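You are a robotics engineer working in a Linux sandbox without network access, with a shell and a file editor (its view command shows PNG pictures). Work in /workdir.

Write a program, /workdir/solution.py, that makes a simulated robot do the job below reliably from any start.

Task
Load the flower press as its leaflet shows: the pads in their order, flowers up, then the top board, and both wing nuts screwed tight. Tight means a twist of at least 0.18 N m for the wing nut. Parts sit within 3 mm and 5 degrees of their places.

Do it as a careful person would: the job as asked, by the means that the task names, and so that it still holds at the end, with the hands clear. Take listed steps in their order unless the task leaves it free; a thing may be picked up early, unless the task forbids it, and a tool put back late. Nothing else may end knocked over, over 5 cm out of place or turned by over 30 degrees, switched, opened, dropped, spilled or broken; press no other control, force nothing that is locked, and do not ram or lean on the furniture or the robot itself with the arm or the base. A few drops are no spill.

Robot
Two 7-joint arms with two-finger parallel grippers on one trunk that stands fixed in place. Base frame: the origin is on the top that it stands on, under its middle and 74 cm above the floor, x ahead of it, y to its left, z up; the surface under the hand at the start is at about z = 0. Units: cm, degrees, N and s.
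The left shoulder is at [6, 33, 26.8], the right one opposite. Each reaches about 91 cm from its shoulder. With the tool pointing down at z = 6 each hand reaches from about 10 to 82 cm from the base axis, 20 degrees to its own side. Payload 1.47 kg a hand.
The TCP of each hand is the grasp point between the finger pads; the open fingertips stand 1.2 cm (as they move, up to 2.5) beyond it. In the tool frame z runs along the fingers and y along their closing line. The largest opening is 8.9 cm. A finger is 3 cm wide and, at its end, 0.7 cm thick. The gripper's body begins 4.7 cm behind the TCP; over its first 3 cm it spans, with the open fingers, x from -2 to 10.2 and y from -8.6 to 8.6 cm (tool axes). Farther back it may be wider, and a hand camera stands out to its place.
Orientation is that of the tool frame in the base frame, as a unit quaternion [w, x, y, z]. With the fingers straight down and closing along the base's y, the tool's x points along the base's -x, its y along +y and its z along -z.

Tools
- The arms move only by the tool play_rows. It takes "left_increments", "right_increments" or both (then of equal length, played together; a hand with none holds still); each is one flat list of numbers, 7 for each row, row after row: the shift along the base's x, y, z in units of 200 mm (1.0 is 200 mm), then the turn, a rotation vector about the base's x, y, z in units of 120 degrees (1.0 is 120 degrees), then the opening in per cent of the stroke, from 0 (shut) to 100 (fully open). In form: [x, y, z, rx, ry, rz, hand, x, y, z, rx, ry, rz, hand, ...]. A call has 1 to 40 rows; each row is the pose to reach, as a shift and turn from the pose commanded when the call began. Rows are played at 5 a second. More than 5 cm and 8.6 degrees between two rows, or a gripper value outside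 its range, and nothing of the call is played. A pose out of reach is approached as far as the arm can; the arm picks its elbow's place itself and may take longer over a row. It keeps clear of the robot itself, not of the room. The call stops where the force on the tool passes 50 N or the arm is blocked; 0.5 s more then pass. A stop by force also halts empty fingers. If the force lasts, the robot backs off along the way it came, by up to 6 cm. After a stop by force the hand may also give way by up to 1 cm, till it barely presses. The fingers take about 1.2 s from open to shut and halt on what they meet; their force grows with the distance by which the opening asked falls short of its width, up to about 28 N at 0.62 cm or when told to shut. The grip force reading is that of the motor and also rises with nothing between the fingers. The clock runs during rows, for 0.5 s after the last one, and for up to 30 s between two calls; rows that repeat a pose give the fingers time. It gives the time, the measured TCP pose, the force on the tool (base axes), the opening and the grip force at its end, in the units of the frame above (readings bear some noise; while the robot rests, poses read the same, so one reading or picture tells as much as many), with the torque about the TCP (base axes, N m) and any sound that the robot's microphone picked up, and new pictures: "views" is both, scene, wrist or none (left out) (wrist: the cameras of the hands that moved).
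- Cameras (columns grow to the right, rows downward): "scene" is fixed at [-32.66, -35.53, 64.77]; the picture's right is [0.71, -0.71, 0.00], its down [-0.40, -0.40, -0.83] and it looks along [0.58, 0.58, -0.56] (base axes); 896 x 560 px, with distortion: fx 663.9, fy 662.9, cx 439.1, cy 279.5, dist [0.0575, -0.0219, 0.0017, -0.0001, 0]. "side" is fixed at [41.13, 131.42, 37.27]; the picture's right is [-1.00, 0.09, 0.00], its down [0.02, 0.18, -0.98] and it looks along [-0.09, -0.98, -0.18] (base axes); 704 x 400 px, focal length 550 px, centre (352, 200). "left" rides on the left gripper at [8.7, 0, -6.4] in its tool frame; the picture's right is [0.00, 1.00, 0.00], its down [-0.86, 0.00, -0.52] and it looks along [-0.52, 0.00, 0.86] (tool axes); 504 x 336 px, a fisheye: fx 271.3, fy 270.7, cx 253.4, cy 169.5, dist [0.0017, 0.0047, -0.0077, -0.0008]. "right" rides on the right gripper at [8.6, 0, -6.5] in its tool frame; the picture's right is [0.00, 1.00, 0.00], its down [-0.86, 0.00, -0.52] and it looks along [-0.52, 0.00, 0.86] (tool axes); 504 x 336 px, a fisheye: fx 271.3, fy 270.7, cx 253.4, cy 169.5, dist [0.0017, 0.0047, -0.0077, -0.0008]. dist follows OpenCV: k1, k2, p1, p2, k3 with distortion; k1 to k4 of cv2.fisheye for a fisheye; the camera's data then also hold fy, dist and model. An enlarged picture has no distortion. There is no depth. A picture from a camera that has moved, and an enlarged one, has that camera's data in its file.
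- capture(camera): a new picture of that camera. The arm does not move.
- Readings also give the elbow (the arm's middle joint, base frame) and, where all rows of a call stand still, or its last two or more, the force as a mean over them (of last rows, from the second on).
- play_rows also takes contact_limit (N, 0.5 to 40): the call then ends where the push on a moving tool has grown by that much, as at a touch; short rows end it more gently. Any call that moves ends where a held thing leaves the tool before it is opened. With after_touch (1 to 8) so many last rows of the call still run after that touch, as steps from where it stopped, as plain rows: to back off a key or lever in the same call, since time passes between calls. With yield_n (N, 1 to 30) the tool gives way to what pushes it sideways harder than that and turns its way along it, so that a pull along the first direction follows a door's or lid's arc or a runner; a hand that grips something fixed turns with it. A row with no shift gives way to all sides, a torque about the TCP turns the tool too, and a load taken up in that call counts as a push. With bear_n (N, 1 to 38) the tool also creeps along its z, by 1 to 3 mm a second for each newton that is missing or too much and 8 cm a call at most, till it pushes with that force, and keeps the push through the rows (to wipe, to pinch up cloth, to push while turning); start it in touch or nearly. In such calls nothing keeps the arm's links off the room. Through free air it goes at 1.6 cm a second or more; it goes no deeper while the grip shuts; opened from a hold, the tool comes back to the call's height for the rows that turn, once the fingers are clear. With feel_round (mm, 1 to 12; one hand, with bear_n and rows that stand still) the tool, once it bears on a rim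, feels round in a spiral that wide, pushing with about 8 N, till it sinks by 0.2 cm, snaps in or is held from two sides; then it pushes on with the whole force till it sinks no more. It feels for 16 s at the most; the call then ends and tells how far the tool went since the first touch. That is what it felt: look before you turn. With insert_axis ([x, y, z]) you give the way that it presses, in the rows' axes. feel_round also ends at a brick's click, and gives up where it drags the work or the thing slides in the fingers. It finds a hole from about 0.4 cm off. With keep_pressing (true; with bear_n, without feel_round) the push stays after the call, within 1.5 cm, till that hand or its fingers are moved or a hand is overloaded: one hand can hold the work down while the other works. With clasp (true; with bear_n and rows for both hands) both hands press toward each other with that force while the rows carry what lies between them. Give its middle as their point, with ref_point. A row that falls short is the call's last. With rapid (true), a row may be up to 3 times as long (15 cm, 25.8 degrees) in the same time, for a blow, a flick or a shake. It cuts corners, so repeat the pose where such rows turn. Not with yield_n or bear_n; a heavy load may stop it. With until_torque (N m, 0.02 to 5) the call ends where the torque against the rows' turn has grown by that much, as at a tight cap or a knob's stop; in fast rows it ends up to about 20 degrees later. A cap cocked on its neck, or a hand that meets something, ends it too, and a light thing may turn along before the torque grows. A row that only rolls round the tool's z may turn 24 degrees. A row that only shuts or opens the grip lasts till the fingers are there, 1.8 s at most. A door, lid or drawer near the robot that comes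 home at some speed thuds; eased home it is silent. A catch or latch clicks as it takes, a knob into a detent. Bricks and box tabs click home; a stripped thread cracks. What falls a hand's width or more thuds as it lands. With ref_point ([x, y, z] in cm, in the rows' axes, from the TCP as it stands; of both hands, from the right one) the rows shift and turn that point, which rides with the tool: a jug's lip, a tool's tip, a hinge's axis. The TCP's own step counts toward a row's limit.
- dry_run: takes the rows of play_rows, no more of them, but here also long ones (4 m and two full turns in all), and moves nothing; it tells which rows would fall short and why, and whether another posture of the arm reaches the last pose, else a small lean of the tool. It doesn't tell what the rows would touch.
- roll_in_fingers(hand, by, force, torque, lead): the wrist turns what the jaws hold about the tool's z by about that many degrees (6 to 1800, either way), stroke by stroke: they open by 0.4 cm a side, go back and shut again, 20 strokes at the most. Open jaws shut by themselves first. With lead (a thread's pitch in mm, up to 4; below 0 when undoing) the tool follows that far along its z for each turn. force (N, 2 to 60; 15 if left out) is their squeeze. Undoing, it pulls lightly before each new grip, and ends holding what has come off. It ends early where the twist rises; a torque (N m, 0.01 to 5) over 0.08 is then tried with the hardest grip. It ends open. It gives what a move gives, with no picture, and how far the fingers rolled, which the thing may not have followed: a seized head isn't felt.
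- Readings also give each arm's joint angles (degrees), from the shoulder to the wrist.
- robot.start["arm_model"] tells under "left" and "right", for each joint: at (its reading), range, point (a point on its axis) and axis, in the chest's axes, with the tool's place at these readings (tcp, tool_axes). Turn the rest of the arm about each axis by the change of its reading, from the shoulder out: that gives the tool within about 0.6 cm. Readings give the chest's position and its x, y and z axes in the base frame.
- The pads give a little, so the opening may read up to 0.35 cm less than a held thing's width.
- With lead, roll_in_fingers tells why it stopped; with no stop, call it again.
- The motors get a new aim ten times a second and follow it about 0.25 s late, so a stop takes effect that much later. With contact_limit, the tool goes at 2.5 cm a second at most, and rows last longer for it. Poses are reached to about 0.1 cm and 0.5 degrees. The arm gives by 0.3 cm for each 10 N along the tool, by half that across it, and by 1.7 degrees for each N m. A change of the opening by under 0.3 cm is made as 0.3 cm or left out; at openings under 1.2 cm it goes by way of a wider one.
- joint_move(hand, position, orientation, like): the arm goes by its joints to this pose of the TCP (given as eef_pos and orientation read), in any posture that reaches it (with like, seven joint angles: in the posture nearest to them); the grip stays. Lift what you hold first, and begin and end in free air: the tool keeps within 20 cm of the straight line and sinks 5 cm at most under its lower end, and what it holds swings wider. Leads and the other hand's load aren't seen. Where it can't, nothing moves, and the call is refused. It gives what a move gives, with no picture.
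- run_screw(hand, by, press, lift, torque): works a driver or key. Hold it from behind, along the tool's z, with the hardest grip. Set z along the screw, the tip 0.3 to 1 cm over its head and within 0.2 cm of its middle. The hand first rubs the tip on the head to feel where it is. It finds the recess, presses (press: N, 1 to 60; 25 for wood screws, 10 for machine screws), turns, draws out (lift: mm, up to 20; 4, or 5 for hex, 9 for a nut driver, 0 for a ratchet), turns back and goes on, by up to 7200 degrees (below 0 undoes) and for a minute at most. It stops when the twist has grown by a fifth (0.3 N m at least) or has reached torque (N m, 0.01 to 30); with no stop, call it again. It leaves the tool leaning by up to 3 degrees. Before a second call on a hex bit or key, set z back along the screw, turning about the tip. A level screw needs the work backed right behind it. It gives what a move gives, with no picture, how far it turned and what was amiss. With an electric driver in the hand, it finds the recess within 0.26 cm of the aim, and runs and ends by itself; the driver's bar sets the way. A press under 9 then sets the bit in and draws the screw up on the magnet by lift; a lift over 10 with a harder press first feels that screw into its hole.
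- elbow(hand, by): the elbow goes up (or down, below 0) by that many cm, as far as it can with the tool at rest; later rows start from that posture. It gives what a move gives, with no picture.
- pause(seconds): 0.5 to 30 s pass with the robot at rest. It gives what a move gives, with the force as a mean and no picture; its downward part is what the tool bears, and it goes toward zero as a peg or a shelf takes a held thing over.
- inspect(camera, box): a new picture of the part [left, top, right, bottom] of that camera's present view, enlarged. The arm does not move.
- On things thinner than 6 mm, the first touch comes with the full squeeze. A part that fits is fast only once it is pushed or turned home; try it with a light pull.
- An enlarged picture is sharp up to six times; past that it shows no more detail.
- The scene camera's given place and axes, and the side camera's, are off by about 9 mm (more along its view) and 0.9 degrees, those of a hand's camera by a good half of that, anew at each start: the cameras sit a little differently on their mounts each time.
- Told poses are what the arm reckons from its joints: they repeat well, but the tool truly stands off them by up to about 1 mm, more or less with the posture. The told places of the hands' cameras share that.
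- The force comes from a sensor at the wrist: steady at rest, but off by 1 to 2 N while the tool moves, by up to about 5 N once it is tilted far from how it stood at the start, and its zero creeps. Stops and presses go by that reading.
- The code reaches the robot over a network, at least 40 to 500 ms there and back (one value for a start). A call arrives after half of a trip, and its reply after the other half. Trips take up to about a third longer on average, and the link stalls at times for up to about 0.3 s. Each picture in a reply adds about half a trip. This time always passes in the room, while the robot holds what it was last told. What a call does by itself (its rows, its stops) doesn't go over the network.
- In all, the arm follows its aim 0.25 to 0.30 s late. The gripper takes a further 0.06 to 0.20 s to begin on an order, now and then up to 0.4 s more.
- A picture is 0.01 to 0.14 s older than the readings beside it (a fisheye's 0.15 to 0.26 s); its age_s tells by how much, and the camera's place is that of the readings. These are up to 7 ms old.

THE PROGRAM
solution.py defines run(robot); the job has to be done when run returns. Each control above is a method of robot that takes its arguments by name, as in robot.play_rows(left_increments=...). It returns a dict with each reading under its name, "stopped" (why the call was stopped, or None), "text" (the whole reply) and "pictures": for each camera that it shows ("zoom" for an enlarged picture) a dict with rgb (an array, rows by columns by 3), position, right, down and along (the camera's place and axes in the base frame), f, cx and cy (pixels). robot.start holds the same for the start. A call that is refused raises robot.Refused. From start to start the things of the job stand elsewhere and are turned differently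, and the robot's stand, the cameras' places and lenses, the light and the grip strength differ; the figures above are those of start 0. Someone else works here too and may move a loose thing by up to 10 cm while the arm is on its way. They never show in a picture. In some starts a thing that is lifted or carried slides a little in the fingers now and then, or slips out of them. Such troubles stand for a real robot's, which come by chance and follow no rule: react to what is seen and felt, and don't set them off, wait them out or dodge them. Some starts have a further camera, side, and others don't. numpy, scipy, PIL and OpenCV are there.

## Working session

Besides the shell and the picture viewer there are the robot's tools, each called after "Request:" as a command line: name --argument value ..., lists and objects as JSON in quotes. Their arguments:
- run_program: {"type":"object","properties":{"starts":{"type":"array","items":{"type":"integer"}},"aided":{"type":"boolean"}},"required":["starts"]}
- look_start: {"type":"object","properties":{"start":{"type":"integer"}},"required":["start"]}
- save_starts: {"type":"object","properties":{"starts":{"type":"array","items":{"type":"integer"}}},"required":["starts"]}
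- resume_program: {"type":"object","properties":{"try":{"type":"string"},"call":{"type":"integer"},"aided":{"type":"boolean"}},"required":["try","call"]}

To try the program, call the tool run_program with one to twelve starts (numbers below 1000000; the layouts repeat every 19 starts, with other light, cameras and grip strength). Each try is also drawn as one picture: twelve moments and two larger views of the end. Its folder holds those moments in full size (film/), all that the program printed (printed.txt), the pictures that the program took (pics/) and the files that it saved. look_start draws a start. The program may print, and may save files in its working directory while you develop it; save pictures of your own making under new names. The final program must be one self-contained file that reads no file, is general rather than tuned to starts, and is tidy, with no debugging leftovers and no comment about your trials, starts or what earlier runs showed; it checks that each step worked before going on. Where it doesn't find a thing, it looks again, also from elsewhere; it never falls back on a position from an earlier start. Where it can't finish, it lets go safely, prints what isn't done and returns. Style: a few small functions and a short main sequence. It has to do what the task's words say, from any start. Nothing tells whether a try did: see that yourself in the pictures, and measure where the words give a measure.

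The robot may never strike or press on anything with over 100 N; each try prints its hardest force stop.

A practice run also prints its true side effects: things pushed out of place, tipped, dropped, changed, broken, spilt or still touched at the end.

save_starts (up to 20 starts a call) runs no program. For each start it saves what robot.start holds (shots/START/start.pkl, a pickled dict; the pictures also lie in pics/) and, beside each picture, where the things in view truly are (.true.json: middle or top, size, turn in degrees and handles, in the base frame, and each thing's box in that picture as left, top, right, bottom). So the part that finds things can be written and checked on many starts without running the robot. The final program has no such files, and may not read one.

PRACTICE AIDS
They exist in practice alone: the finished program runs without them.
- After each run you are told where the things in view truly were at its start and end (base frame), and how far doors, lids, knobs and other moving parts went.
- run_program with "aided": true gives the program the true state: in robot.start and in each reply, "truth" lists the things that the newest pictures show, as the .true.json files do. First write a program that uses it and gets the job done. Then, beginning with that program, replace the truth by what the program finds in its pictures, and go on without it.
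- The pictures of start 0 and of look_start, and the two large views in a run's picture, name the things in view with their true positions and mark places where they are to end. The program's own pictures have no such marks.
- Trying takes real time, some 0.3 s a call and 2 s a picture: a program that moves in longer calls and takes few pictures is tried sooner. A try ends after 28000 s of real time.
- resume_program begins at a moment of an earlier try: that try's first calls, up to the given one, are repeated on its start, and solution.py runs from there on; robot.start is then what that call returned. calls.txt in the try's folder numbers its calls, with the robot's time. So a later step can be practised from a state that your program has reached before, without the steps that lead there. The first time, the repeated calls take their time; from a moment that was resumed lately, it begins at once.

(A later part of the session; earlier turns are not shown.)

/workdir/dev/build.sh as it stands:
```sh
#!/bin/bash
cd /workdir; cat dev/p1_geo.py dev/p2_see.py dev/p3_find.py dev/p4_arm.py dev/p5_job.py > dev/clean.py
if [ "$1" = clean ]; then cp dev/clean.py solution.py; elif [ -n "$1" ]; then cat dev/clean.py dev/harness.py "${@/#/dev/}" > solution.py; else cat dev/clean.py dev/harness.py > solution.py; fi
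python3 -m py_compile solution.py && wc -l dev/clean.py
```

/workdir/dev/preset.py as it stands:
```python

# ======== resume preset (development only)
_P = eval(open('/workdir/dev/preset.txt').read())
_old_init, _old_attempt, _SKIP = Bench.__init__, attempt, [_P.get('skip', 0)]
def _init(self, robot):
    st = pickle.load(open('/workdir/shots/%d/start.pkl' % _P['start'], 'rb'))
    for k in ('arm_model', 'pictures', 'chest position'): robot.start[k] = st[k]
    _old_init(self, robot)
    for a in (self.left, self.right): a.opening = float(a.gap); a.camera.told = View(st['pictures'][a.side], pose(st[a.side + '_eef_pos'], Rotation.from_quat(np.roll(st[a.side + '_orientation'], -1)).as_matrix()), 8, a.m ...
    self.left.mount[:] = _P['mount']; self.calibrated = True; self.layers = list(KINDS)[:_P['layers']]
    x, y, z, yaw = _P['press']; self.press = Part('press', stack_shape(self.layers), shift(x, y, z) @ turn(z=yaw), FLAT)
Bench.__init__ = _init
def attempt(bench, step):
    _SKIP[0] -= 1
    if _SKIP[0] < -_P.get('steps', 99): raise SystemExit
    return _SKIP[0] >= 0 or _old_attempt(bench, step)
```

View /workdir/runs/017_start50/film.png

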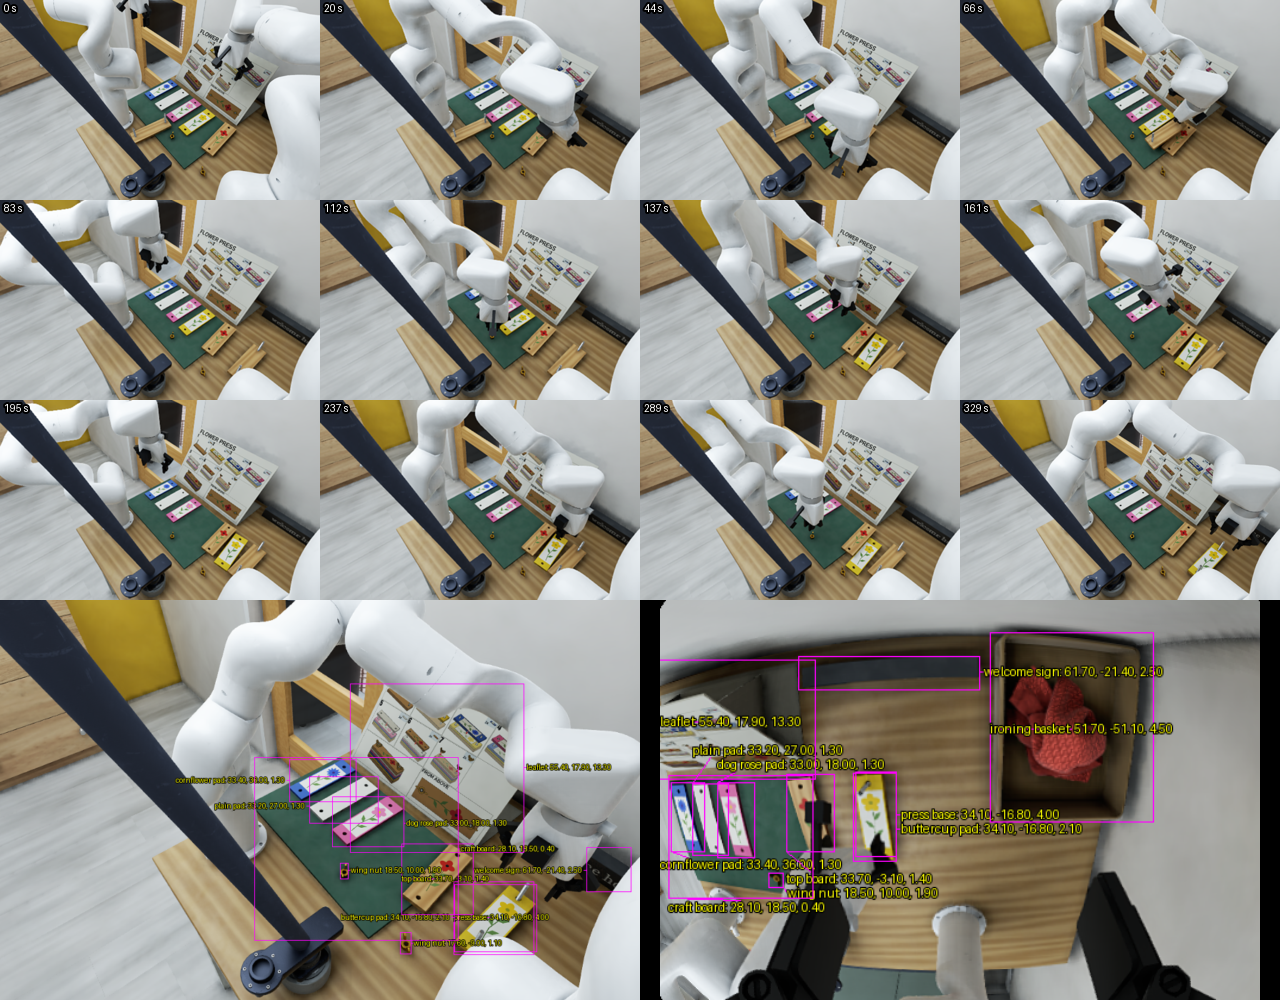

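```bash
cd /workdir/dev; cat > preset.txt <<'E'
{'start': 48, 'layers': 5, 'press': (31.74, -15.11, 0, 17), 'skip': 5, 'steps': 1, 'mount': [-0.6471732488282018, 0.04272741319971783, 1.067274134819956, -0.05882652959164495, 0.21213778967278835, -0.07448277070275117]}
E
sed -i 's/a.opening = float(a.gap);/a.opening = min(OPEN, float(a.gap));/' preset.py; ./build.sh preset.py; sed -n 160,186p ../runs/015_start48/trace.txt | cut -c1-200; sed -n 225,243p ../runs/015_start49/trace.txt | cut -c1-200; grep -n " 36[0-9]\." ../runs/015_start49/calls.txt | head
```

```text
1189 dev/clean.py
   . 296.6 l move<thread_slab [ 31.72 -15.12  11.61] yaw 197 lean 0 F [ 0.  -0.5 -0.4] Mz 0.00 gap 5.60 J [  58   21    4  108   -2   50 -100]  
   . 300.7 l feel<thread_slab [ 31.76 -15.09   6.63] yaw 197 lean 0 F [0.1 0.2 0.5] Mz -0.01 gap 5.60 J [  59   26    3  110   -2   43 -100] row 14 (left hand): the force on the tool changed by as muc
300.7 thread_slab [0.1s] True grip [ 0.02  0.02  2.3  -0.09 -0.04 -0.03] press press [ 31.69 -15.08   4.  ] y16 t0 F err [ 0.09 -0.08  0.  ] y-0.5 t0
   . 302.4 l grip<release<load [ 31.76 -15.09   6.63] yaw 197 lean 0 F [ 0.2 -0.2 -0.1] Mz 0.00 gap 7.43 J [  59   26    3  110   -2   43 -100]  
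   . 304.0 l move<rise<release<load [ 31.7  -15.05  13.98] yaw 197 lean 0 F [-0.1 -0.3 -0.5] Mz 0.00 gap 7.43 J [  58   19    4  107   -2   53 -100]  
   . 305.4 l travel<look_at<check_press<load [ 29.76 -15.67  16.99] yaw 197 lean 0 F [ 0.3 -0.3 -0.2] Mz -0.01 gap 7.43 J [ 59  17   5 106  -2  58 -98]  
   . 306.8 pic 26 look<look_at<check_press<load
306.8 appraise_press [0.7s] 5 0.83 press [ 31.74 -15.11   4.  ] y17 t0 F err [ 0.14 -0.11  0.  ] y-0.5 t0
306.8 load [1.4s] ==> True {'name': 'plain pad'}
306.8 plan [0.5s] top board left grasp [ -0.    -0.     2.28  -0.    -0.   180.  ] w5.6 goal [ 31.74 -15.11   5.2 ] y17 t0
   . 310.1 l grip<pick<load [ 29.79 -15.67  16.96] yaw 197 lean 0 F [ 0.1 -0.4 -0.1] Mz 0.00 gap 7.04 J [ 59  17   5 106  -2  58 -98]  
   . 313.3 l travel<pick<load [35.97  1.94 14.  ] yaw -56 lean 4 F [ 0.1 -0.3 -0.4] Mz 0.00 gap 7.04 J [ 54   2  -7 130  -4  52  -7]  
   . 314.8 pic 27 look<look_again<pick<load
314.8 look_again [0.1s] top bo [35.89  2.31  1.23] y124 t4 err [-0.01 -0.09 -0.07] y-0.2 t4
   . 319.9 l feel<pick<load [35.9   1.96  5.87] yaw -56 lean 5 F [ 0.4 -0.1 -0.3] Mz 0.00 gap 7.04 J [ 53  12  -6 133  -2  39  -7]  
   . 322.4 l feel<pick<load [35.92  2.21  2.92] yaw -56 lean 5 F [ 0.2 -0.4 -0.1] Mz 0.00 gap 7.04 J [ 53  16  -6 134  -2  34  -7]  
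   . 324.2 l grip<close_on<pick<load [35.92  2.21  2.94] yaw -56 lean 4 F [ 0.5 -0.3  0.1] Mz 0.00 gap 5.60 J [ 53  16  -6 134  -2  34  -7]  
   . 326.2 l move<pick<load [35.89  2.22 12.3 ] yaw -56 lean 5 F [ 0.  -0.1 -1.3] Mz 0.00 gap 5.60 J [ 52   3  -6 131  -3  49  -7]  
   . 329.4 l travel<thread_slab<load [29.34 -7.   11.53] yaw 197 lean 0 F [ 0.  -0.3 -0.9] Mz -0.01 gap 5.60 J [  52    8    8  128   -2   45 -102]  
   . 330.9 pic 28 look<thread_slab<load
   . 333.8 l move<thread_slab [ 31.69 -15.2   11.6 ] yaw 196 lean 0 F [ 0.  -0.1 -1. ] Mz 0.00 gap 5.60 J [  59   22    3  108   -2   50 -100]  
   . 336.0 l feel<thread_slab [ 31.69 -15.13  10.12] yaw 196 lean 0 F [-0.5  0.5 -0.3] Mz 0.05 gap 5.60 J [  59   23    4  109   -2   48 -100] row 6 (left hand): the force on the tool changed by as mu
336.0 thread_slab [0.4s] False grip [-0.06 -0.    2.25  0.09 -0.19  0.01] press press [ 31.74 -15.13   4.  ] y16 t0 F err [ 0.14 -0.13  0.  ] y-0.6 t0
   . 337.2 l move<rise<thread_slab [ 31.68 -15.1   11.56] yaw 196 lean 0 F [ 0.  -0.3 -1.2] Mz 0.00 gap 5.60 J [  58   22    4  108   -2   50 -100]  
   . 338.8 l travel<thread_slab<load [29.3  -6.98 11.57] yaw 196 lean 0 F [ 0.  -0.4 -1.1] Mz 0.00 gap 5.60 J [  56    8    4  128   -1   44 -103]  
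   . 340.2 pic 29 look<thread_slab<load
   . 343.1 l move<thread_slab [ 31.75 -15.13  11.49] yaw 196 lean 0 F [ 0.   0.  -1.3] Mz 0.00 gap 5.60 J [  60   22    3  108   -2   50 -101]  
   . 377.8 l move<pick<load [29.64 -7.13 12.29] yaw 78 lean 4 F [ 0.1 -0.1 -1.1] Mz 0.00 gap 5.61 J [ 60   9   0 123  -3  51 140]  
   . 379.9 l travel<thread_slab<load [ 29.98 -16.68  11.64] yaw 28 lean 0 F [ 0.2  0.3 -1.1] Mz 0.00 gap 5.61 J [ 63  22   1 107  -1  51  93]  
   . 381.1 pic 37 look<thread_slab<load
   . 383.5 l move<thread_slab [ 34.21 -24.18  11.78] yaw 29 lean 0 F [ 0.   0.1 -0.9] Mz 0.01 gap 5.61 J [63 39  1 81 -1 60 94]  
   . 385.5 l feel<thread_slab [ 34.21 -24.15  10.28] yaw 29 lean 0 F [-0.2  1.1  0. ] Mz -0.07 gap 5.61 J [63 40  1 82 -1 59 93] row 6 (left hand): the force on the tool changed by as much as w 
385.5 thread_slab [0.4s] False grip [ 0.05 -0.07  2.43 -0.19 -0.2   0.1 ] press press [ 34.15 -24.1    4.  ] y29 t0 F err [ 0.05 -0.1   0.  ] y-0.0 t0
   . 386.5 l move<rise<thread_slab [ 34.18 -24.14  11.71] yaw 29 lean 0 F [ 0.3  0.2 -1.3] Mz 0.00 gap 5.61 J [63 38  1 81 -1 60 94]  
   . 388.0 l travel<thread_slab<load [ 30.11 -16.65  11.74] yaw 29 lean 0 F [ 0.   0.2 -1.1] Mz 0.01 gap 5.61 J [ 63  22   1 107  -1  51  94]  
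   . 389.3 pic 38 look<thread_slab<load
   . 391.7 l move<thread_slab [ 34.2  -24.14  11.74] yaw 29 lean 0 F [ 0.5  0.1 -1.3] Mz 0.01 gap 5.61 J [63 38  1 81 -1 60 94]  
   . 393.7 l feel<thread_slab [ 34.21 -24.19  10.28] yaw 29 lean 0 F [0.  1.3 0. ] Mz -0.07 gap 5.61 J [63 40  1 82 -1 58 94] row 6 (left hand): the force on the tool changed by as much as w 
393.7 thread_slab [0.5s] False grip [ 0.05 -0.06  2.43 -0.31 -0.48  0.19] press press [ 34.14 -24.11   4.  ] y29 t0 F err [ 0.04 -0.01  0.  ] y-0.0 t0
   . 394.7 l move<rise<thread_slab [ 34.2  -24.12  11.68] yaw 29 lean 0 F [ 0.   0.4 -1.1] Mz 0.00 gap 5.61 J [63 38  1 81 -1 60 94]  
   . 396.2 l travel<thread_slab<load [ 30.05 -16.71  11.75] yaw 29 lean 1 F [ 0.2  0.2 -0.9] Mz 0.00 gap 5.61 J [ 63  22   2 107  -1  50  94]  
   . 397.5 pic 39 look<thread_slab<load
   . 400.1 l move<thread_slab [ 34.13 -24.19  11.72] yaw 29 lean 1 F [ 0.   0.2 -1.3] Mz 0.01 gap 5.61 J [63 38  2 81 -2 60 94]  
   . 402.2 l feel<thread_slab [ 34.2  -24.22  10.34] yaw 29 lean 1 F [-0.2  1.2  0.1] Mz -0.05 gap 5.61 J [63 40  2 82 -2 58 94] row 6 (left hand): the force on the tool changed by as much as w 
402.2 thread_slab [0.6s] False grip [ 0.   -0.1   2.42 -0.32 -0.5   0.18] press press [ 34.15 -24.09   4.  ] y29 t0 F err [0.05 0.01 0.  ] y-0.1 t0
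Setback: the top board does not go over the bolts
185:185 360.8 s joint_move
186:186 362.1 s pause
187:187 362.3 s capture
188:188 364.8 s play_rows
189:189 366.7 s joint_move
190:190 368.0 s pause
191:191 368.2 s capture
```

Request:
resume_program --try "015_start48" --call 145 --aided true

```text
start 48: the program ran to its end; ended at 401 s after 50 calls; force stops 0; side effects: none; picture: runs/018_start48/film.png
truly, at the start (base frame, cm): press base middle [22.9, 28.0, 4.8], turned -92.0 degrees; buttercup pad middle [38.0, 17.1, 1.3], turned -2.0 degrees; cornflower pad middle [38.7, 44.1, 1.3], turned -2.0 degrees; dog rose pad middle [38.2, 26.1, 1.3], turned -2.0 degrees; plain pad middle [38.5, 35.1, 1.3], turned -2.0 degrees; top board middle [35.9, 2.4, 1.3], turned 124.0 degrees; wing nut middle [24.2, 9.8, 1.9], turned -175.0 degrees; wing nut middle [23.0, -1.9, 1.1], turned 78.0 degrees; leaflet middle [60.4, 27.9, 13.3], turned -90.0 degrees; welcome sign middle [66.7, -11.4, 2.5], turned -90.0 degrees; craft board middle [33.3, 26.6, 0.4], turned -92.0 degrees
truly, at the end (base frame, cm): press base middle [31.7, -15.0, 4.0], turned -163.0 degrees; buttercup pad middle [31.7, -15.1, 2.0], turned 17.0 degrees; cornflower pad middle [31.7, -15.0, 2.9], turned 17.0 degrees; dog rose pad middle [31.7, -15.1, 3.8], turned 17.0 degrees; plain pad middle [31.7, -15.1, 4.7], turned -163.0 degrees; top board middle [31.7, -15.0, 5.8], turned 17.0 degrees; wing nut middle [24.2, 9.8, 1.9], turned -175.0 degrees; wing nut middle [23.0, -1.9, 1.1], turned 78.0 degrees; ironing basket middle [56.7, -41.1, 4.5], turned 0.0 degrees; welcome sign middle [66.7, -11.4, 2.5], turned -90.0 degrees
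399:Not done: clock cap | 399:clock 399.9 cpu 10
```

```bash
cd /workdir; grep -v "^      " runs/018_start48/trace.txt | cut -c1-210 | tail -32
```

```text
354.2 find_nut [0.2s] [24.2  9.6  1.3] -> wing n [24.24  9.76  1.92] y-175 t1 err [ 0.04 -0.04  0.02] y0.0 t0
   . 356.4 l move<rise<look_at<find_nuts [22.28  8.9  14.02] yaw 200 lean 0 F [-0.3 -0.2 -0.4] Mz 0.00 gap 7.43 J [  56  -29    0  159    0   50 -104]  
   . 358.2 l travel<look_at<find_nuts<survey [21.11 -2.51 13.33] yaw 200 lean 0 F [-0.1  0.  -0.3] Mz -0.01 gap 7.43 J [ 65  -8   2 143   0  45 -93]  
   . 359.6 pic 6 look<look_at<find_nuts<survey
359.6 find_nut [0.3s] [23.  -1.8  1.3] -> wing n [23.06 -1.89  1.11] y79 t1 err [0.06 0.01 0.01] y0.6 t0
359.6 survey [8.2s] mount [-0.65  0.04  1.07 -0.06  0.21 -0.07] layers 5
359.6 plan [0.3s] top board left grasp [ -0.    -0.     2.28  -0.    -0.   180.  ] w5.6 goal [ 31.74 -15.18   5.2 ] y17 t0
   . 362.1 l move<rise<approach<pick [21.09 -2.47 14.02] yaw 200 lean 0 F [-0.3 -0.1  0. ] Mz 0.00 gap 7.43 J [ 65  -9   2 142   0  47 -93]  
   . 363.5 l grip<approach<pick<load [21.1  -2.48 14.02] yaw 200 lean 0 F [-0.3 -0.2  0.1] Mz 0.00 gap 7.04 J [ 65  -9   2 142   0  47 -93]  
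   . 366.5 l travel<approach<pick<load [35.94  1.98 14.04] yaw -56 lean 4 F [ 0.2 -0.4 -0.7] Mz 0.00 gap 7.04 J [ 50   2  -2 130  -4  52  -7]  
   . 367.9 pic 7 look<look_again<approach<pick
367.9 look_again [0.0s] top bo [35.91  2.33  1.23] y124 t5 err [ 0.01 -0.07 -0.07] y-0.2 t4
   . 373.1 l feel<approach<pick<load [35.93  1.97  5.91] yaw -56 lean 5 F [ 0.  -0.1 -0.1] Mz 0.00 gap 7.04 J [ 49  11  -2 134  -4  39  -6]  
   . 375.5 l feel<pick<load [35.88  2.23  2.94] yaw -56 lean 5 F [ 0.2 -0.2 -0.1] Mz 0.00 gap 7.04 J [ 49  15  -2 134  -5  34  -5]  
   . 377.1 l grip<close_on<pick<load [35.88  2.22  2.98] yaw -56 lean 4 F [-0.4  0.6  1. ] Mz 0.03 gap 5.60 J [ 49  15  -2 134  -5  34  -5]  
   . 379.0 l move<pick<load [35.88  2.28 12.36] yaw -56 lean 5 F [ 0.2  0.1 -1.3] Mz -0.01 gap 5.60 J [ 48   3  -1 131  -4  49  -6]  
   . 382.1 l travel<thread_slab [29.33 -7.01 11.59] yaw 197 lean 0 F [ 0.   0.  -1.2] Mz 0.00 gap 5.60 J [  55    8    4  128   -1   45 -103]  
   . 383.5 pic 8 look<thread_slab<load
   . 386.3 l move<thread_slab [ 31.87 -15.13  11.52] yaw 196 lean 0 F [ 0.3 -0.1 -1.4] Mz -0.01 gap 5.60 J [  59   22    3  108   -2   50 -101]  
   . 387.6 l move<lower_onto<thread_slab [ 31.76 -15.11  10.84] yaw 196 lean 0 F [ 0.  -0.2 -0.9] Mz 0.00 gap 5.60 J [  59   22    3  108   -2   50 -101]  
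   . 389.4 l feel<lower_onto<thread_slab [ 31.74 -15.15  10.18] yaw 196 lean 0 F [-0.5  0.7 -0.3] Mz 0.02 gap 5.60 J [  59   23    3  108   -2   49 -100] row 4 (left hand): the force on the tool changed by as m
   . 390.6 l move<lower_onto<thread_slab [ 31.74 -14.98  10.81] yaw 196 lean 0 F [ 0.2 -0.2 -0.9] Mz -0.01 gap 5.60 J [  59   22    3  109   -2   49 -101]  
   . 393.8 l feel<lower_onto<thread_slab [ 31.74 -15.06   7.5 ] yaw 196 lean 0 F [ 0.  -0.1  0.3] Mz 0.03 gap 5.60 J [  58   25    4  110   -2   45 -100] row 10 (left hand): the force on the tool changed by as 
393.8 thread_slab [0.3s] True grip [ 0.01  0.    2.27  0.01 -0.05  0.05] press press [ 31.76 -15.14   4.  ] y16 t0 F err [ 0.06 -0.14  0.  ] y-0.7 t0
   . 395.4 l grip<release<load [ 31.74 -15.06   7.5 ] yaw 196 lean 0 F [-0.2 -0.1 -0.2] Mz -0.01 gap 7.36 J [  58   25    4  110   -2   45 -100]  
   . 397.0 l move<rise<release<load [ 31.67 -15.    14.04] yaw 196 lean 0 F [ 0.3 -0.2 -0.1] Mz 0.00 gap 7.36 J [  58   19    5  107   -2   54 -100]  
   . 398.4 l travel<look_at<check_press<load [ 29.84 -15.76  17.01] yaw 196 lean 0 F [ 0.8 -0.1  0. ] Mz -0.01 gap 7.36 J [ 62  17   2 105  -1  58 -99]  
   . 399.9 pic 9 look<look_at<check_press<load
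399.9 appraise_press [0.1s] 6 0.91 press [ 31.79 -15.06   4.  ] y16 t0 F err [ 0.09 -0.06 -0.  ] y-0.5 t0
399.9 load [0.9s] ==> True {'name': 'top board'}
Not done: clock cap
clock 399.9 cpu 10
```

```bash
cd /workdir/dev; ./build.sh; tail -3 ../solution.py | cut -c1-100
```

```text
1189 dev/clean.py
    except SystemExit: print('Not done: clock cap')
    finally:
        pickle.dump(_LOG, open('log.pkl', 'wb')); print('clock', _CLOCK[0], 'cpu %.0f' % time.proces
```

Request:
run_program --starts '[52,54,69,64,74,57,58,59,60,63,65,70]' --aided true

```text
start 52: the program ran to its end; ended at 1057 s after 553 calls; force stops 0; side effects: none; picture: runs/019_start52/film.png
truly, at the start (base frame, cm): press base middle [18.4, 29.4, 4.8], turned -89.0 degrees; buttercup pad middle [34.0, 19.2, 1.3], turned 1.0 degrees; cornflower pad middle [33.4, 46.2, 1.3], turned 1.0 degrees; dog rose pad middle [33.8, 28.2, 1.3], turned 1.0 degrees; plain pad middle [33.6, 37.2, 1.3], turned 1.0 degrees; top board middle [30.9, 3.3, 1.2], turned 37.0 degrees; wing nut middle [13.0, 6.4, 1.1], turned -44.0 degrees; wing nut middle [13.5, 12.4, 1.4], turned -179.0 degrees; welcome sign middle [61.7, -11.4, 2.5], turned -90.0 degrees; leaflet middle [55.4, 27.9, 13.3], turned -90.0 degrees; craft board middle [28.9, 28.5, 0.4], turned -89.0 degrees
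truly, at the end (base frame, cm): press base middle [30.2, 2.0, 4.0], turned 178.0 degrees; buttercup pad middle [30.2, 2.0, 2.0], turned -2.0 degrees; cornflower pad middle [30.2, 2.1, 2.9], turned -2.0 degrees; dog rose pad middle [30.2, 2.1, 3.8], turned -2.0 degrees; plain pad middle [30.2, 2.0, 4.7], turned -2.0 degrees; top board middle [30.2, 2.1, 5.8], turned -2.0 degrees; wing nut middle [22.8, 2.3, 7.5], turned -67.0 degrees; wing nut middle [37.6, 1.8, 7.5], turned -69.0 degrees; craft board middle [28.9, 28.5, 0.4], turned -89.0 degrees; leaflet middle [55.4, 27.9, 13.3], turned -90.0 degrees; welcome sign middle [61.7, -11.4, 2.5], turned -90.0 degrees
704:the press is not to be seen as it should be | 1057:The press is loaded and tight. | 1057:clock 1057.4 cpu 105

start 54: the program ran to its end; ended at 1012 s after 456 calls; force stops 0; side effects: none; picture: runs/019_start54/film.png
truly, at the start (base frame, cm): press base middle [17.9, 19.9, 4.5], turned -175.0 degrees; buttercup pad middle [38.7, 8.4, 1.3], turned 0.0 degrees; cornflower pad middle [38.7, 35.4, 1.3], turned 0.0 degrees; dog rose pad middle [38.7, 17.4, 1.3], turned 0.0 degrees; plain pad middle [38.7, 26.4, 1.3], turned 0.0 degrees; top board middle [38.7, -0.6, 1.4], turned 0.0 degrees; wing nut middle [22.2, 11.2, 1.9], turned -96.0 degrees; wing nut middle [37.3, -11.7, 1.1], turned 171.0 degrees; leaflet middle [60.1, 17.0, 13.3], turned -89.0 degrees; craft board middle [33.8, 17.8, 0.4], turned -90.0 degrees
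truly, at the end (base frame, cm): press base middle [30.5, 3.4, 4.8], turned 178.0 degrees; buttercup pad middle [30.6, 3.5, 2.8], turned -3.0 degrees; cornflower pad middle [30.6, 3.5, 3.7], turned -3.0 degrees; dog rose pad middle [30.5, 3.5, 4.6], turned -2.0 degrees; plain pad middle [30.5, 3.5, 5.5], turned -2.0 degrees; top board middle [30.4, 3.5, 6.6], turned -2.0 degrees; wing nut middle [37.9, 3.1, 8.3], turned 142.0 degrees; wing nut middle [23.1, 3.7, 8.3], turned -42.0 degrees; craft board middle [33.8, 17.8, 0.4], turned -90.0 degrees; leaflet middle [60.1, 17.0, 13.3], turned -89.0 degrees
592:the press is not to be seen as it should be | 1012:The press is loaded and tight. | 1012:clock 1012.0 cpu 68

start 69: the program ran to its end; ended at 1137 s after 603 calls; force stops 0; side effects: none; picture: runs/019_start69/film.png
truly, at the start (base frame, cm): press base middle [13.1, 18.4, 4.6], turned -11.0 degrees; buttercup pad middle [32.8, 9.0, 1.3], turned -1.0 degrees; cornflower pad middle [33.4, 36.0, 1.3], turned -1.0 degrees; dog rose pad middle [33.0, 18.0, 1.3], turned -1.0 degrees; plain pad middle [33.2, 27.0, 1.3], turned -1.0 degrees; top board middle [33.7, -3.1, 1.4], turned 7.0 degrees; wing nut middle [18.5, 10.0, 1.9], turned 36.0 degrees; wing nut middle [17.6, -9.0, 1.1], turned 57.0 degrees; leaflet middle [55.4, 17.9, 13.3], turned -90.0 degrees; craft board middle [28.1, 18.5, 0.4], turned -91.0 degrees
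truly, at the end (base frame, cm): press base middle [30.2, 3.9, 4.8], turned -3.0 degrees; buttercup pad middle [30.3, 3.8, 2.8], turned -3.0 degrees; cornflower pad middle [30.2, 4.0, 3.7], turned -3.0 degrees; dog rose pad middle [30.2, 4.0, 4.6], turned -3.0 degrees; plain pad middle [30.2, 4.0, 5.5], turned -3.0 degrees; top board middle [30.2, 4.0, 6.6], turned -3.0 degrees; wing nut middle [22.9, 4.3, 8.3], turned -55.0 degrees; wing nut middle [37.6, 3.5, 8.3], turned -79.0 degrees; craft board middle [28.1, 18.5, 0.4], turned -91.0 degrees; leaflet middle [55.4, 17.9, 13.3], turned -90.0 degrees; welcome sign middle [61.7, -21.4, 2.5], turned -90.0 degrees
173:stopped in row 4 (left hand): the held thing left the tool;  | 277:stopped in row 4 (left hand): the held thing left the tool;  | 349:the left arm fell short: stopped (left hand): the held thing | 419:the left arm fell short: stopped (left hand): the held thing | 1136:The press is loaded and tight. | 1136:clock 1136.7 cpu 152

start 64: the program ran to its end; ended at 1278 s after 709 calls; force stops 0; side effects: none; picture: runs/019_start64/film.png
truly, at the start (base frame, cm): press base middle [18.3, 18.9, 4.8], turned -90.0 degrees; buttercup pad middle [33.7, 8.4, 1.3], turned 0.0 degrees; cornflower pad middle [34.0, 37.5, 1.3], turned 0.0 degrees; dog rose pad middle [33.7, 17.4, 1.3], turned 0.0 degrees; plain pad middle [33.7, 26.4, 1.3], turned 0.0 degrees; top board middle [31.4, -8.0, 1.2], turned 147.0 degrees; wing nut middle [11.6, -5.7, 0.8], turned 107.0 degrees; wing nut middle [17.0, -11.5, 1.1], turned -52.0 degrees; leaflet middle [55.4, 17.9, 13.3], turned -90.0 degrees; craft board middle [28.7, 17.8, 0.4], turned -90.0 degrees; welcome sign middle [61.7, -21.4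, 2.5], turned -90.0 degrees
truly, at the end (base frame, cm): press base middle [30.7, 3.8, 4.8], turned -1.0 degrees; buttercup pad middle [30.8, 3.7, 2.8], turned -1.0 degrees; cornflower pad middle [30.7, 3.8, 3.7], turned -1.0 degrees; dog rose pad middle [30.8, 3.8, 4.6], turned -1.0 degrees; plain pad middle [30.7, 3.8, 5.5], turned -1.0 degrees; top board middle [30.8, 3.8, 6.6], turned -1.0 degrees; wing nut middle [38.1, 3.7, 8.3], turned 145.0 degrees; wing nut middle [23.3, 3.8, 8.3], turned 142.0 degrees; craft board middle [28.8, 17.8, 0.4], turned -90.0 degrees; leaflet middle [55.4, 17.9, 13.3], turned -90.0 degrees; welcome sign middle [61.7, -21.4, 2.5], turned -90.0 degrees
403:stopped in row 8 (left hand): the held thing left the tool;  | 467:the left arm fell short: stopped (left hand): the held thing | 689:stopped in row 4 (left hand): the held thing left the tool;  | 926:the press is not to be seen as it should be | 1278:The press is loaded and tight. | 1278:clock 1278.5 cpu 148

start 74: the program ran to its end; ended at 950 s after 462 calls; force stops 0; side effects: none; picture: runs/019_start74/film.png
truly, at the start (base frame, cm): press base middle [21.4, 34.3, 4.8], turned -92.0 degrees; buttercup pad middle [38.1, 24.0, 1.3], turned 1.0 degrees; cornflower pad middle [37.6, 51.0, 1.3], turned 1.0 degrees; dog rose pad middle [37.9, 33.0, 1.3], turned 1.0 degrees; plain pad middle [37.7, 42.0, 1.3], turned 1.0 degrees; top board middle [31.5, 7.6, 1.2], turned 85.0 degrees; wing nut middle [22.7, 1.5, 1.1], turned 137.0 degrees; wing nut middle [23.4, 9.5, 1.4], turned 72.0 degrees; leaflet middle [60.4, 32.9, 13.3], turned -90.0 degrees; craft board middle [32.9, 33.3, 0.4], turned -89.0 degrees; welcome sign middle [66.7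, -6.4, 2.5], turned -90.0 degrees
truly, at the end (base frame, cm): press base middle [30.1, 3.9, 4.0], turned 178.0 degrees; buttercup pad middle [30.2, 3.9, 2.0], turned -2.0 degrees; cornflower pad middle [30.2, 3.9, 2.9], turned -2.0 degrees; dog rose pad middle [30.1, 4.0, 3.8], turned -2.0 degrees; plain pad middle [30.1, 3.9, 4.7], turned -2.0 degrees; top board middle [30.1, 3.9, 5.8], turned -2.0 degrees; wing nut middle [22.7, 4.2, 7.5], turned -58.0 degrees; wing nut middle [37.5, 3.6, 7.5], turned -91.0 degrees; craft board middle [32.9, 33.3, 0.4], turned -89.0 degrees; leaflet middle [60.4, 32.9, 13.3], turned -90.0 degrees; welcome sign middle [66.7, -6.4, 2.5], turned -90.0 degrees
949:The press is loaded and tight. | 949:clock 949.6 cpu 78

start 57: the program ran to its end; ended at 836 s after 417 calls; force stops 0; side effects: none; picture: runs/019_start57/film.png
truly, at the start (base frame, cm): press base middle [18.3, 18.9, 4.8], turned -90.0 degrees; buttercup pad middle [33.7, 8.4, 1.3], turned 0.0 degrees; cornflower pad middle [33.7, 35.4, 1.3], turned 0.0 degrees; dog rose pad middle [33.7, 17.4, 1.3], turned 0.0 degrees; plain pad middle [33.7, 26.4, 1.3], turned 0.0 degrees; top board middle [38.3, -7.7, 1.2], turned -84.0 degrees; wing nut middle [14.6, -11.6, 1.1], turned -155.0 degrees; wing nut middle [22.1, -3.1, 1.9], turned 19.0 degrees; leaflet middle [55.4, 17.9, 13.3], turned -90.0 degrees; craft board middle [28.8, 17.8, 0.4], turned -90.0 degrees; welcome sign middle [61.7, -21.4, 2.5], turned -90.0 degrees
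truly, at the end (base frame, cm): press base middle [30.8, 3.9, 4.8], turned 178.0 degrees; buttercup pad middle [30.7, 3.8, 2.8], turned 178.0 degrees; cornflower pad middle [30.8, 3.9, 3.7], turned 178.0 degrees; dog rose pad middle [30.8, 3.9, 4.6], turned 178.0 degrees; plain pad middle [30.8, 3.9, 5.5], turned 178.0 degrees; top board middle [30.7, 3.9, 6.6], turned 178.0 degrees; wing nut middle [38.2, 3.6, 8.3], turned 6.0 degrees; wing nut middle [23.4, 4.3, 8.3], turned 151.0 degrees; craft board middle [28.8, 17.8, 0.4], turned -90.0 degrees; leaflet middle [55.4, 17.9, 13.3], turned -90.0 degrees; welcome sign middle [61.7, -21.4, 2.5], turned -90.0 degrees
835:The press is loaded and tight. | 835:clock 835.8 cpu 51

start 58: the program ran to its end; ended at 786 s after 418 calls; force stops 0; side effects: none; picture: runs/019_start58/film.png
truly, at the start (base frame, cm): press base middle [21.5, 30.8, 4.8], turned 76.0 degrees; buttercup pad middle [38.1, 18.9, 1.3], turned 0.0 degrees; cornflower pad middle [38.3, 45.9, 1.3], turned 0.0 degrees; dog rose pad middle [17.8, -1.8, 0.5], turned 170.0 degrees; plain pad middle [38.2, 36.9, 1.3], turned 0.0 degrees; top board middle [38.0, 9.9, 1.4], turned 0.0 degrees; wing nut middle [24.7, 9.6, 1.9], turned -169.0 degrees; wing nut middle [41.2, -3.4, 1.1], turned -62.0 degrees; leaflet middle [60.3, 27.7, 13.3], turned -88.0 degrees; craft board middle [33.2, 28.3, 0.4], turned -90.0 degrees
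truly, at the end (base frame, cm): press base middle [32.0, 1.1, 4.0], turned -2.0 degrees; buttercup pad middle [32.1, 1.1, 2.0], turned -2.0 degrees; cornflower pad middle [32.1, 1.0, 2.9], turned -2.0 degrees; dog rose pad middle [32.0, 1.0, 3.8], turned -2.0 degrees; plain pad middle [32.0, 1.0, 4.7], turned -2.0 degrees; top board middle [32.0, 1.0, 5.8], turned -2.0 degrees; wing nut middle [39.4, 0.8, 7.5], turned 107.0 degrees; wing nut middle [24.6, 1.4, 7.5], turned 114.0 degrees; craft board middle [33.2, 28.3, 0.4], turned -90.0 degrees; leaflet middle [60.3, 27.7, 13.3], turned -88.0 degrees; welcome sign middle [66.7, -11.4, 2.5], turned -90.0 degrees
785:The press is loaded and tight. | 785:clock 785.9 cpu 57

start 59: the program ran to its end; ended at 822 s after 417 calls; force stops 0; side effects: none; picture: runs/019_start59/film.png
truly, at the start (base frame, cm): press base middle [13.0, 17.4, 4.5], turned -35.0 degrees; buttercup pad middle [33.4, 7.9, 1.3], turned -2.0 degrees; cornflower pad middle [34.2, 34.9, 1.3], turned -2.0 degrees; dog rose pad middle [33.7, 16.9, 1.3], turned -2.0 degrees; plain pad middle [33.9, 25.9, 1.3], turned -2.0 degrees; top board middle [36.0, -13.1, 0.6], turned 16.0 degrees; wing nut middle [20.5, -12.5, 1.1], turned -35.0 degrees; wing nut middle [22.3, -0.6, 1.9], turned 74.0 degrees; leaflet middle [55.4, 17.9, 13.3], turned -90.0 degrees; craft board middle [28.7, 17.5, 0.4], turned -92.0 degrees; welcome sign middle [61.7, -21.4, 2.5], turned -90.0 degrees
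truly, at the end (base frame, cm): press base middle [30.2, 3.9, 4.8], turned 177.0 degrees; buttercup pad middle [30.2, 3.8, 2.8], turned -3.0 degrees; cornflower pad middle [30.2, 3.8, 3.7], turned -3.0 degrees; dog rose pad middle [30.2, 3.8, 4.6], turned -3.0 degrees; plain pad middle [30.2, 3.8, 5.5], turned 177.0 degrees; top board middle [30.1, 3.8, 6.6], turned -3.0 degrees; wing nut middle [22.8, 4.3, 8.3], turned 111.0 degrees; wing nut middle [37.6, 3.5, 8.3], turned -94.0 degrees; craft board middle [28.8, 17.5, 0.4], turned -92.0 degrees; leaflet middle [55.4, 17.9, 13.3], turned -90.0 degrees; welcome sign middle [61.7, -21.4, 2.5], turned -90.0 degrees
822:The press is loaded and tight. | 822:clock 822.4 cpu 47

start 60: the program ran to its end; ended at 1185 s after 657 calls; force stops 0; side effects: none; picture: runs/019_start60/film.png
truly, at the start (base frame, cm): press base middle [14.7, 12.4, 4.7], turned 127.0 degrees; buttercup pad middle [33.3, 9.4, 1.3], turned 2.0 degrees; cornflower pad middle [32.5, 36.4, 1.3], turned 2.0 degrees; dog rose pad middle [33.1, 18.4, 1.3], turned 2.0 degrees; plain pad middle [32.8, 27.4, 1.3], turned 2.0 degrees; top board middle [34.5, -9.4, 1.1], turned -113.0 degrees; wing nut middle [15.8, -12.0, 1.1], turned -110.0 degrees; wing nut middle [22.0, -3.6, 1.9], turned -174.0 degrees; leaflet middle [55.1, 17.9, 13.3], turned -89.0 degrees; craft board middle [28.1, 18.6, 0.4], turned -88.0 degrees; welcome sign middle [61.7, -21.4, 2.5], turned -90.0 degrees
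truly, at the end (base frame, cm): press base middle [32.1, -24.7, 4.0], turned -175.0 degrees; buttercup pad middle [32.2, -24.7, 2.0], turned 5.0 degrees; cornflower pad middle [32.2, -24.7, 2.9], turned 5.0 degrees; dog rose pad middle [32.2, -24.7, 3.8], turned 5.0 degrees; plain pad middle [32.2, -24.6, 4.7], turned 5.0 degrees; top board middle [31.9, -24.4, 7.3], turned 7.0 degrees; wing nut middle [24.7, -25.3, 8.1], turned -32.0 degrees; wing nut middle [30.0, 4.9, 1.6], turned -179.0 degrees; craft board middle [28.1, 18.6, 0.4], turned -88.0 degrees; leaflet middle [55.1, 17.9, 13.3], turned -89.0 degrees; welcome sign middle [61.7, -21.4, 2.5], turned -90.0 degrees
245:stopped in row 4 (left hand): the held thing left the tool;  | 359:stopped in row 4 (left hand): the held thing left the tool;  | 390:the press is not to be seen as it should be | 548:the left arm fell short: stopped (left hand): the held thing | 576:the press is not to be seen as it should be | ... | 1099:the wing nut slipped from the fingers | 1184:Not done: start the second wing nut, tighten the first wing  | 1184:clock 1184.5 cpu 204

start 63: the program ran to its end; ended at 901 s after 450 calls; force stops 0; side effects: none; picture: runs/019_start63/film.png
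truly, at the start (base frame, cm): press base middle [22.4, 22.7, 4.8], turned -90.0 degrees; buttercup pad middle [37.7, 12.1, 1.3], turned 0.0 degrees; cornflower pad middle [37.9, 39.1, 1.3], turned 0.0 degrees; dog rose pad middle [37.8, 21.1, 1.3], turned 0.0 degrees; plain pad middle [37.9, 30.1, 1.3], turned 0.0 degrees; top board middle [34.4, 2.1, 1.4], turned -173.0 degrees; wing nut middle [20.0, 2.6, 1.9], turned -154.0 degrees; wing nut middle [21.3, -3.6, 1.1], turned -15.0 degrees; leaflet middle [60.4, 22.9, 13.3], turned -90.0 degrees; craft board middle [32.9, 21.6, 0.4], turned -90.0 degrees; welcome sign middle [66.7, -16.4, 2.5], turned -90.0 degrees
truly, at the end (base frame, cm): press base middle [30.3, 3.9, 4.8], turned 177.0 degrees; buttercup pad middle [30.3, 3.8, 2.8], turned -3.0 degrees; cornflower pad middle [30.3, 3.9, 3.7], turned -3.0 degrees; dog rose pad middle [30.2, 3.9, 4.6], turned -3.0 degrees; plain pad middle [30.3, 3.9, 5.5], turned 177.0 degrees; top board middle [30.3, 3.9, 6.6], turned -3.0 degrees; wing nut middle [22.9, 4.3, 8.3], turned 105.0 degrees; wing nut middle [37.7, 3.5, 8.3], turned 108.0 degrees; craft board middle [32.9, 21.6, 0.4], turned -90.0 degrees; leaflet middle [60.4, 22.9, 13.3], turned -90.0 degrees
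239:the hand met something over the plain pad | 900:The press is loaded and tight. | 900:clock 900.6 cpu 72

start 65: the program ran to its end; ended at 1015 s after 538 calls; force stops 0; side effects: none; picture: runs/019_start65/film.png
truly, at the start (base frame, cm): press base middle [22.3, 33.6, 4.8], turned -89.0 degrees; buttercup pad middle [37.9, 23.5, 1.3], turned 1.0 degrees; cornflower pad middle [37.3, 50.5, 1.3], turned 1.0 degrees; dog rose pad middle [37.7, 32.5, 1.3], turned 1.0 degrees; plain pad middle [37.5, 41.5, 1.3], turned 1.0 degrees; top board middle [37.0, 7.9, 1.2], turned -107.0 degrees; wing nut middle [20.0, 18.2, 1.9], turned -146.0 degrees; wing nut middle [20.1, 2.4, 1.1], turned 95.0 degrees; craft board middle [32.8, 32.8, 0.4], turned -89.0 degrees; leaflet middle [60.4, 32.9, 13.3], turned -90.0 degrees; welcome sign middle [66.7, -6.4, 2.5], turned -90.0 degrees
truly, at the end (base frame, cm): press base middle [30.0, 4.2, 4.0], turned 179.0 degrees; buttercup pad middle [30.1, 4.1, 2.0], turned -1.0 degrees; cornflower pad middle [30.1, 4.2, 2.9], turned -1.0 degrees; dog rose pad middle [30.1, 4.1, 3.8], turned -1.0 degrees; plain pad middle [30.1, 4.1, 4.7], turned -1.0 degrees; top board middle [30.1, 4.2, 5.8], turned -1.0 degrees; wing nut middle [37.4, 4.0, 7.5], turned 90.0 degrees; wing nut middle [22.6, 4.3, 7.5], turned -62.0 degrees; craft board middle [32.8, 32.8, 0.4], turned -89.0 degrees; leaflet middle [60.4, 32.9, 13.3], turned -90.0 degrees; welcome sign middle [66.7, -6.4, 2.5], turned -90.0 degrees
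268:the left arm fell short: stopped (left hand): the held thing | 332:stopped in row 4 (left hand): the held thing left the tool;  | 1015:The press is loaded and tight. | 1015:clock 1015.0 cpu 101

start 70: the program ran to its end; ended at 916 s after 414 calls; force stops 0; side effects: none; picture: runs/019_start70/film.png
truly, at the start (base frame, cm): press base middle [19.4, 14.3, 4.8], turned -75.0 degrees; buttercup pad middle [38.7, 13.4, 1.3], turned 0.0 degrees; cornflower pad middle [38.7, 40.4, 1.3], turned 0.0 degrees; dog rose pad middle [38.7, 22.4, 1.3], turned 0.0 degrees; plain pad middle [38.7, 31.4, 1.3], turned 0.0 degrees; top board middle [38.7, 4.4, 1.4], turned 0.0 degrees; wing nut middle [27.1, 11.4, 1.9], turned -79.0 degrees; wing nut middle [34.7, -10.4, 1.1], turned -61.0 degrees; leaflet middle [59.8, 23.3, 13.3], turned -90.0 degrees; craft board middle [33.7, 22.8, 0.4], turned -90.0 degrees
truly, at the end (base frame, cm): press base middle [30.3, 5.0, 4.8], turned -3.0 degrees; buttercup pad middle [30.3, 5.0, 2.8], turned -3.0 degrees; cornflower pad middle [30.3, 5.0, 3.7], turned -3.0 degrees; dog rose pad middle [30.3, 5.0, 4.6], turned -3.0 degrees; plain pad middle [30.3, 5.0, 5.5], turned -3.0 degrees; top board middle [30.3, 4.9, 6.6], turned -3.0 degrees; wing nut middle [22.9, 5.3, 8.3], turned 175.0 degrees; wing nut middle [37.7, 4.6, 8.3], turned 147.0 degrees; craft board middle [33.8, 22.8, 0.4], turned -90.0 degrees; leaflet middle [59.8, 23.3, 13.3], turned -90.0 degrees; welcome sign middle [66.7, -16.4, 2.5], turned -90.0 degrees
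915:The press is loaded and tight. | 915:clock 915.5 cpu 49
```

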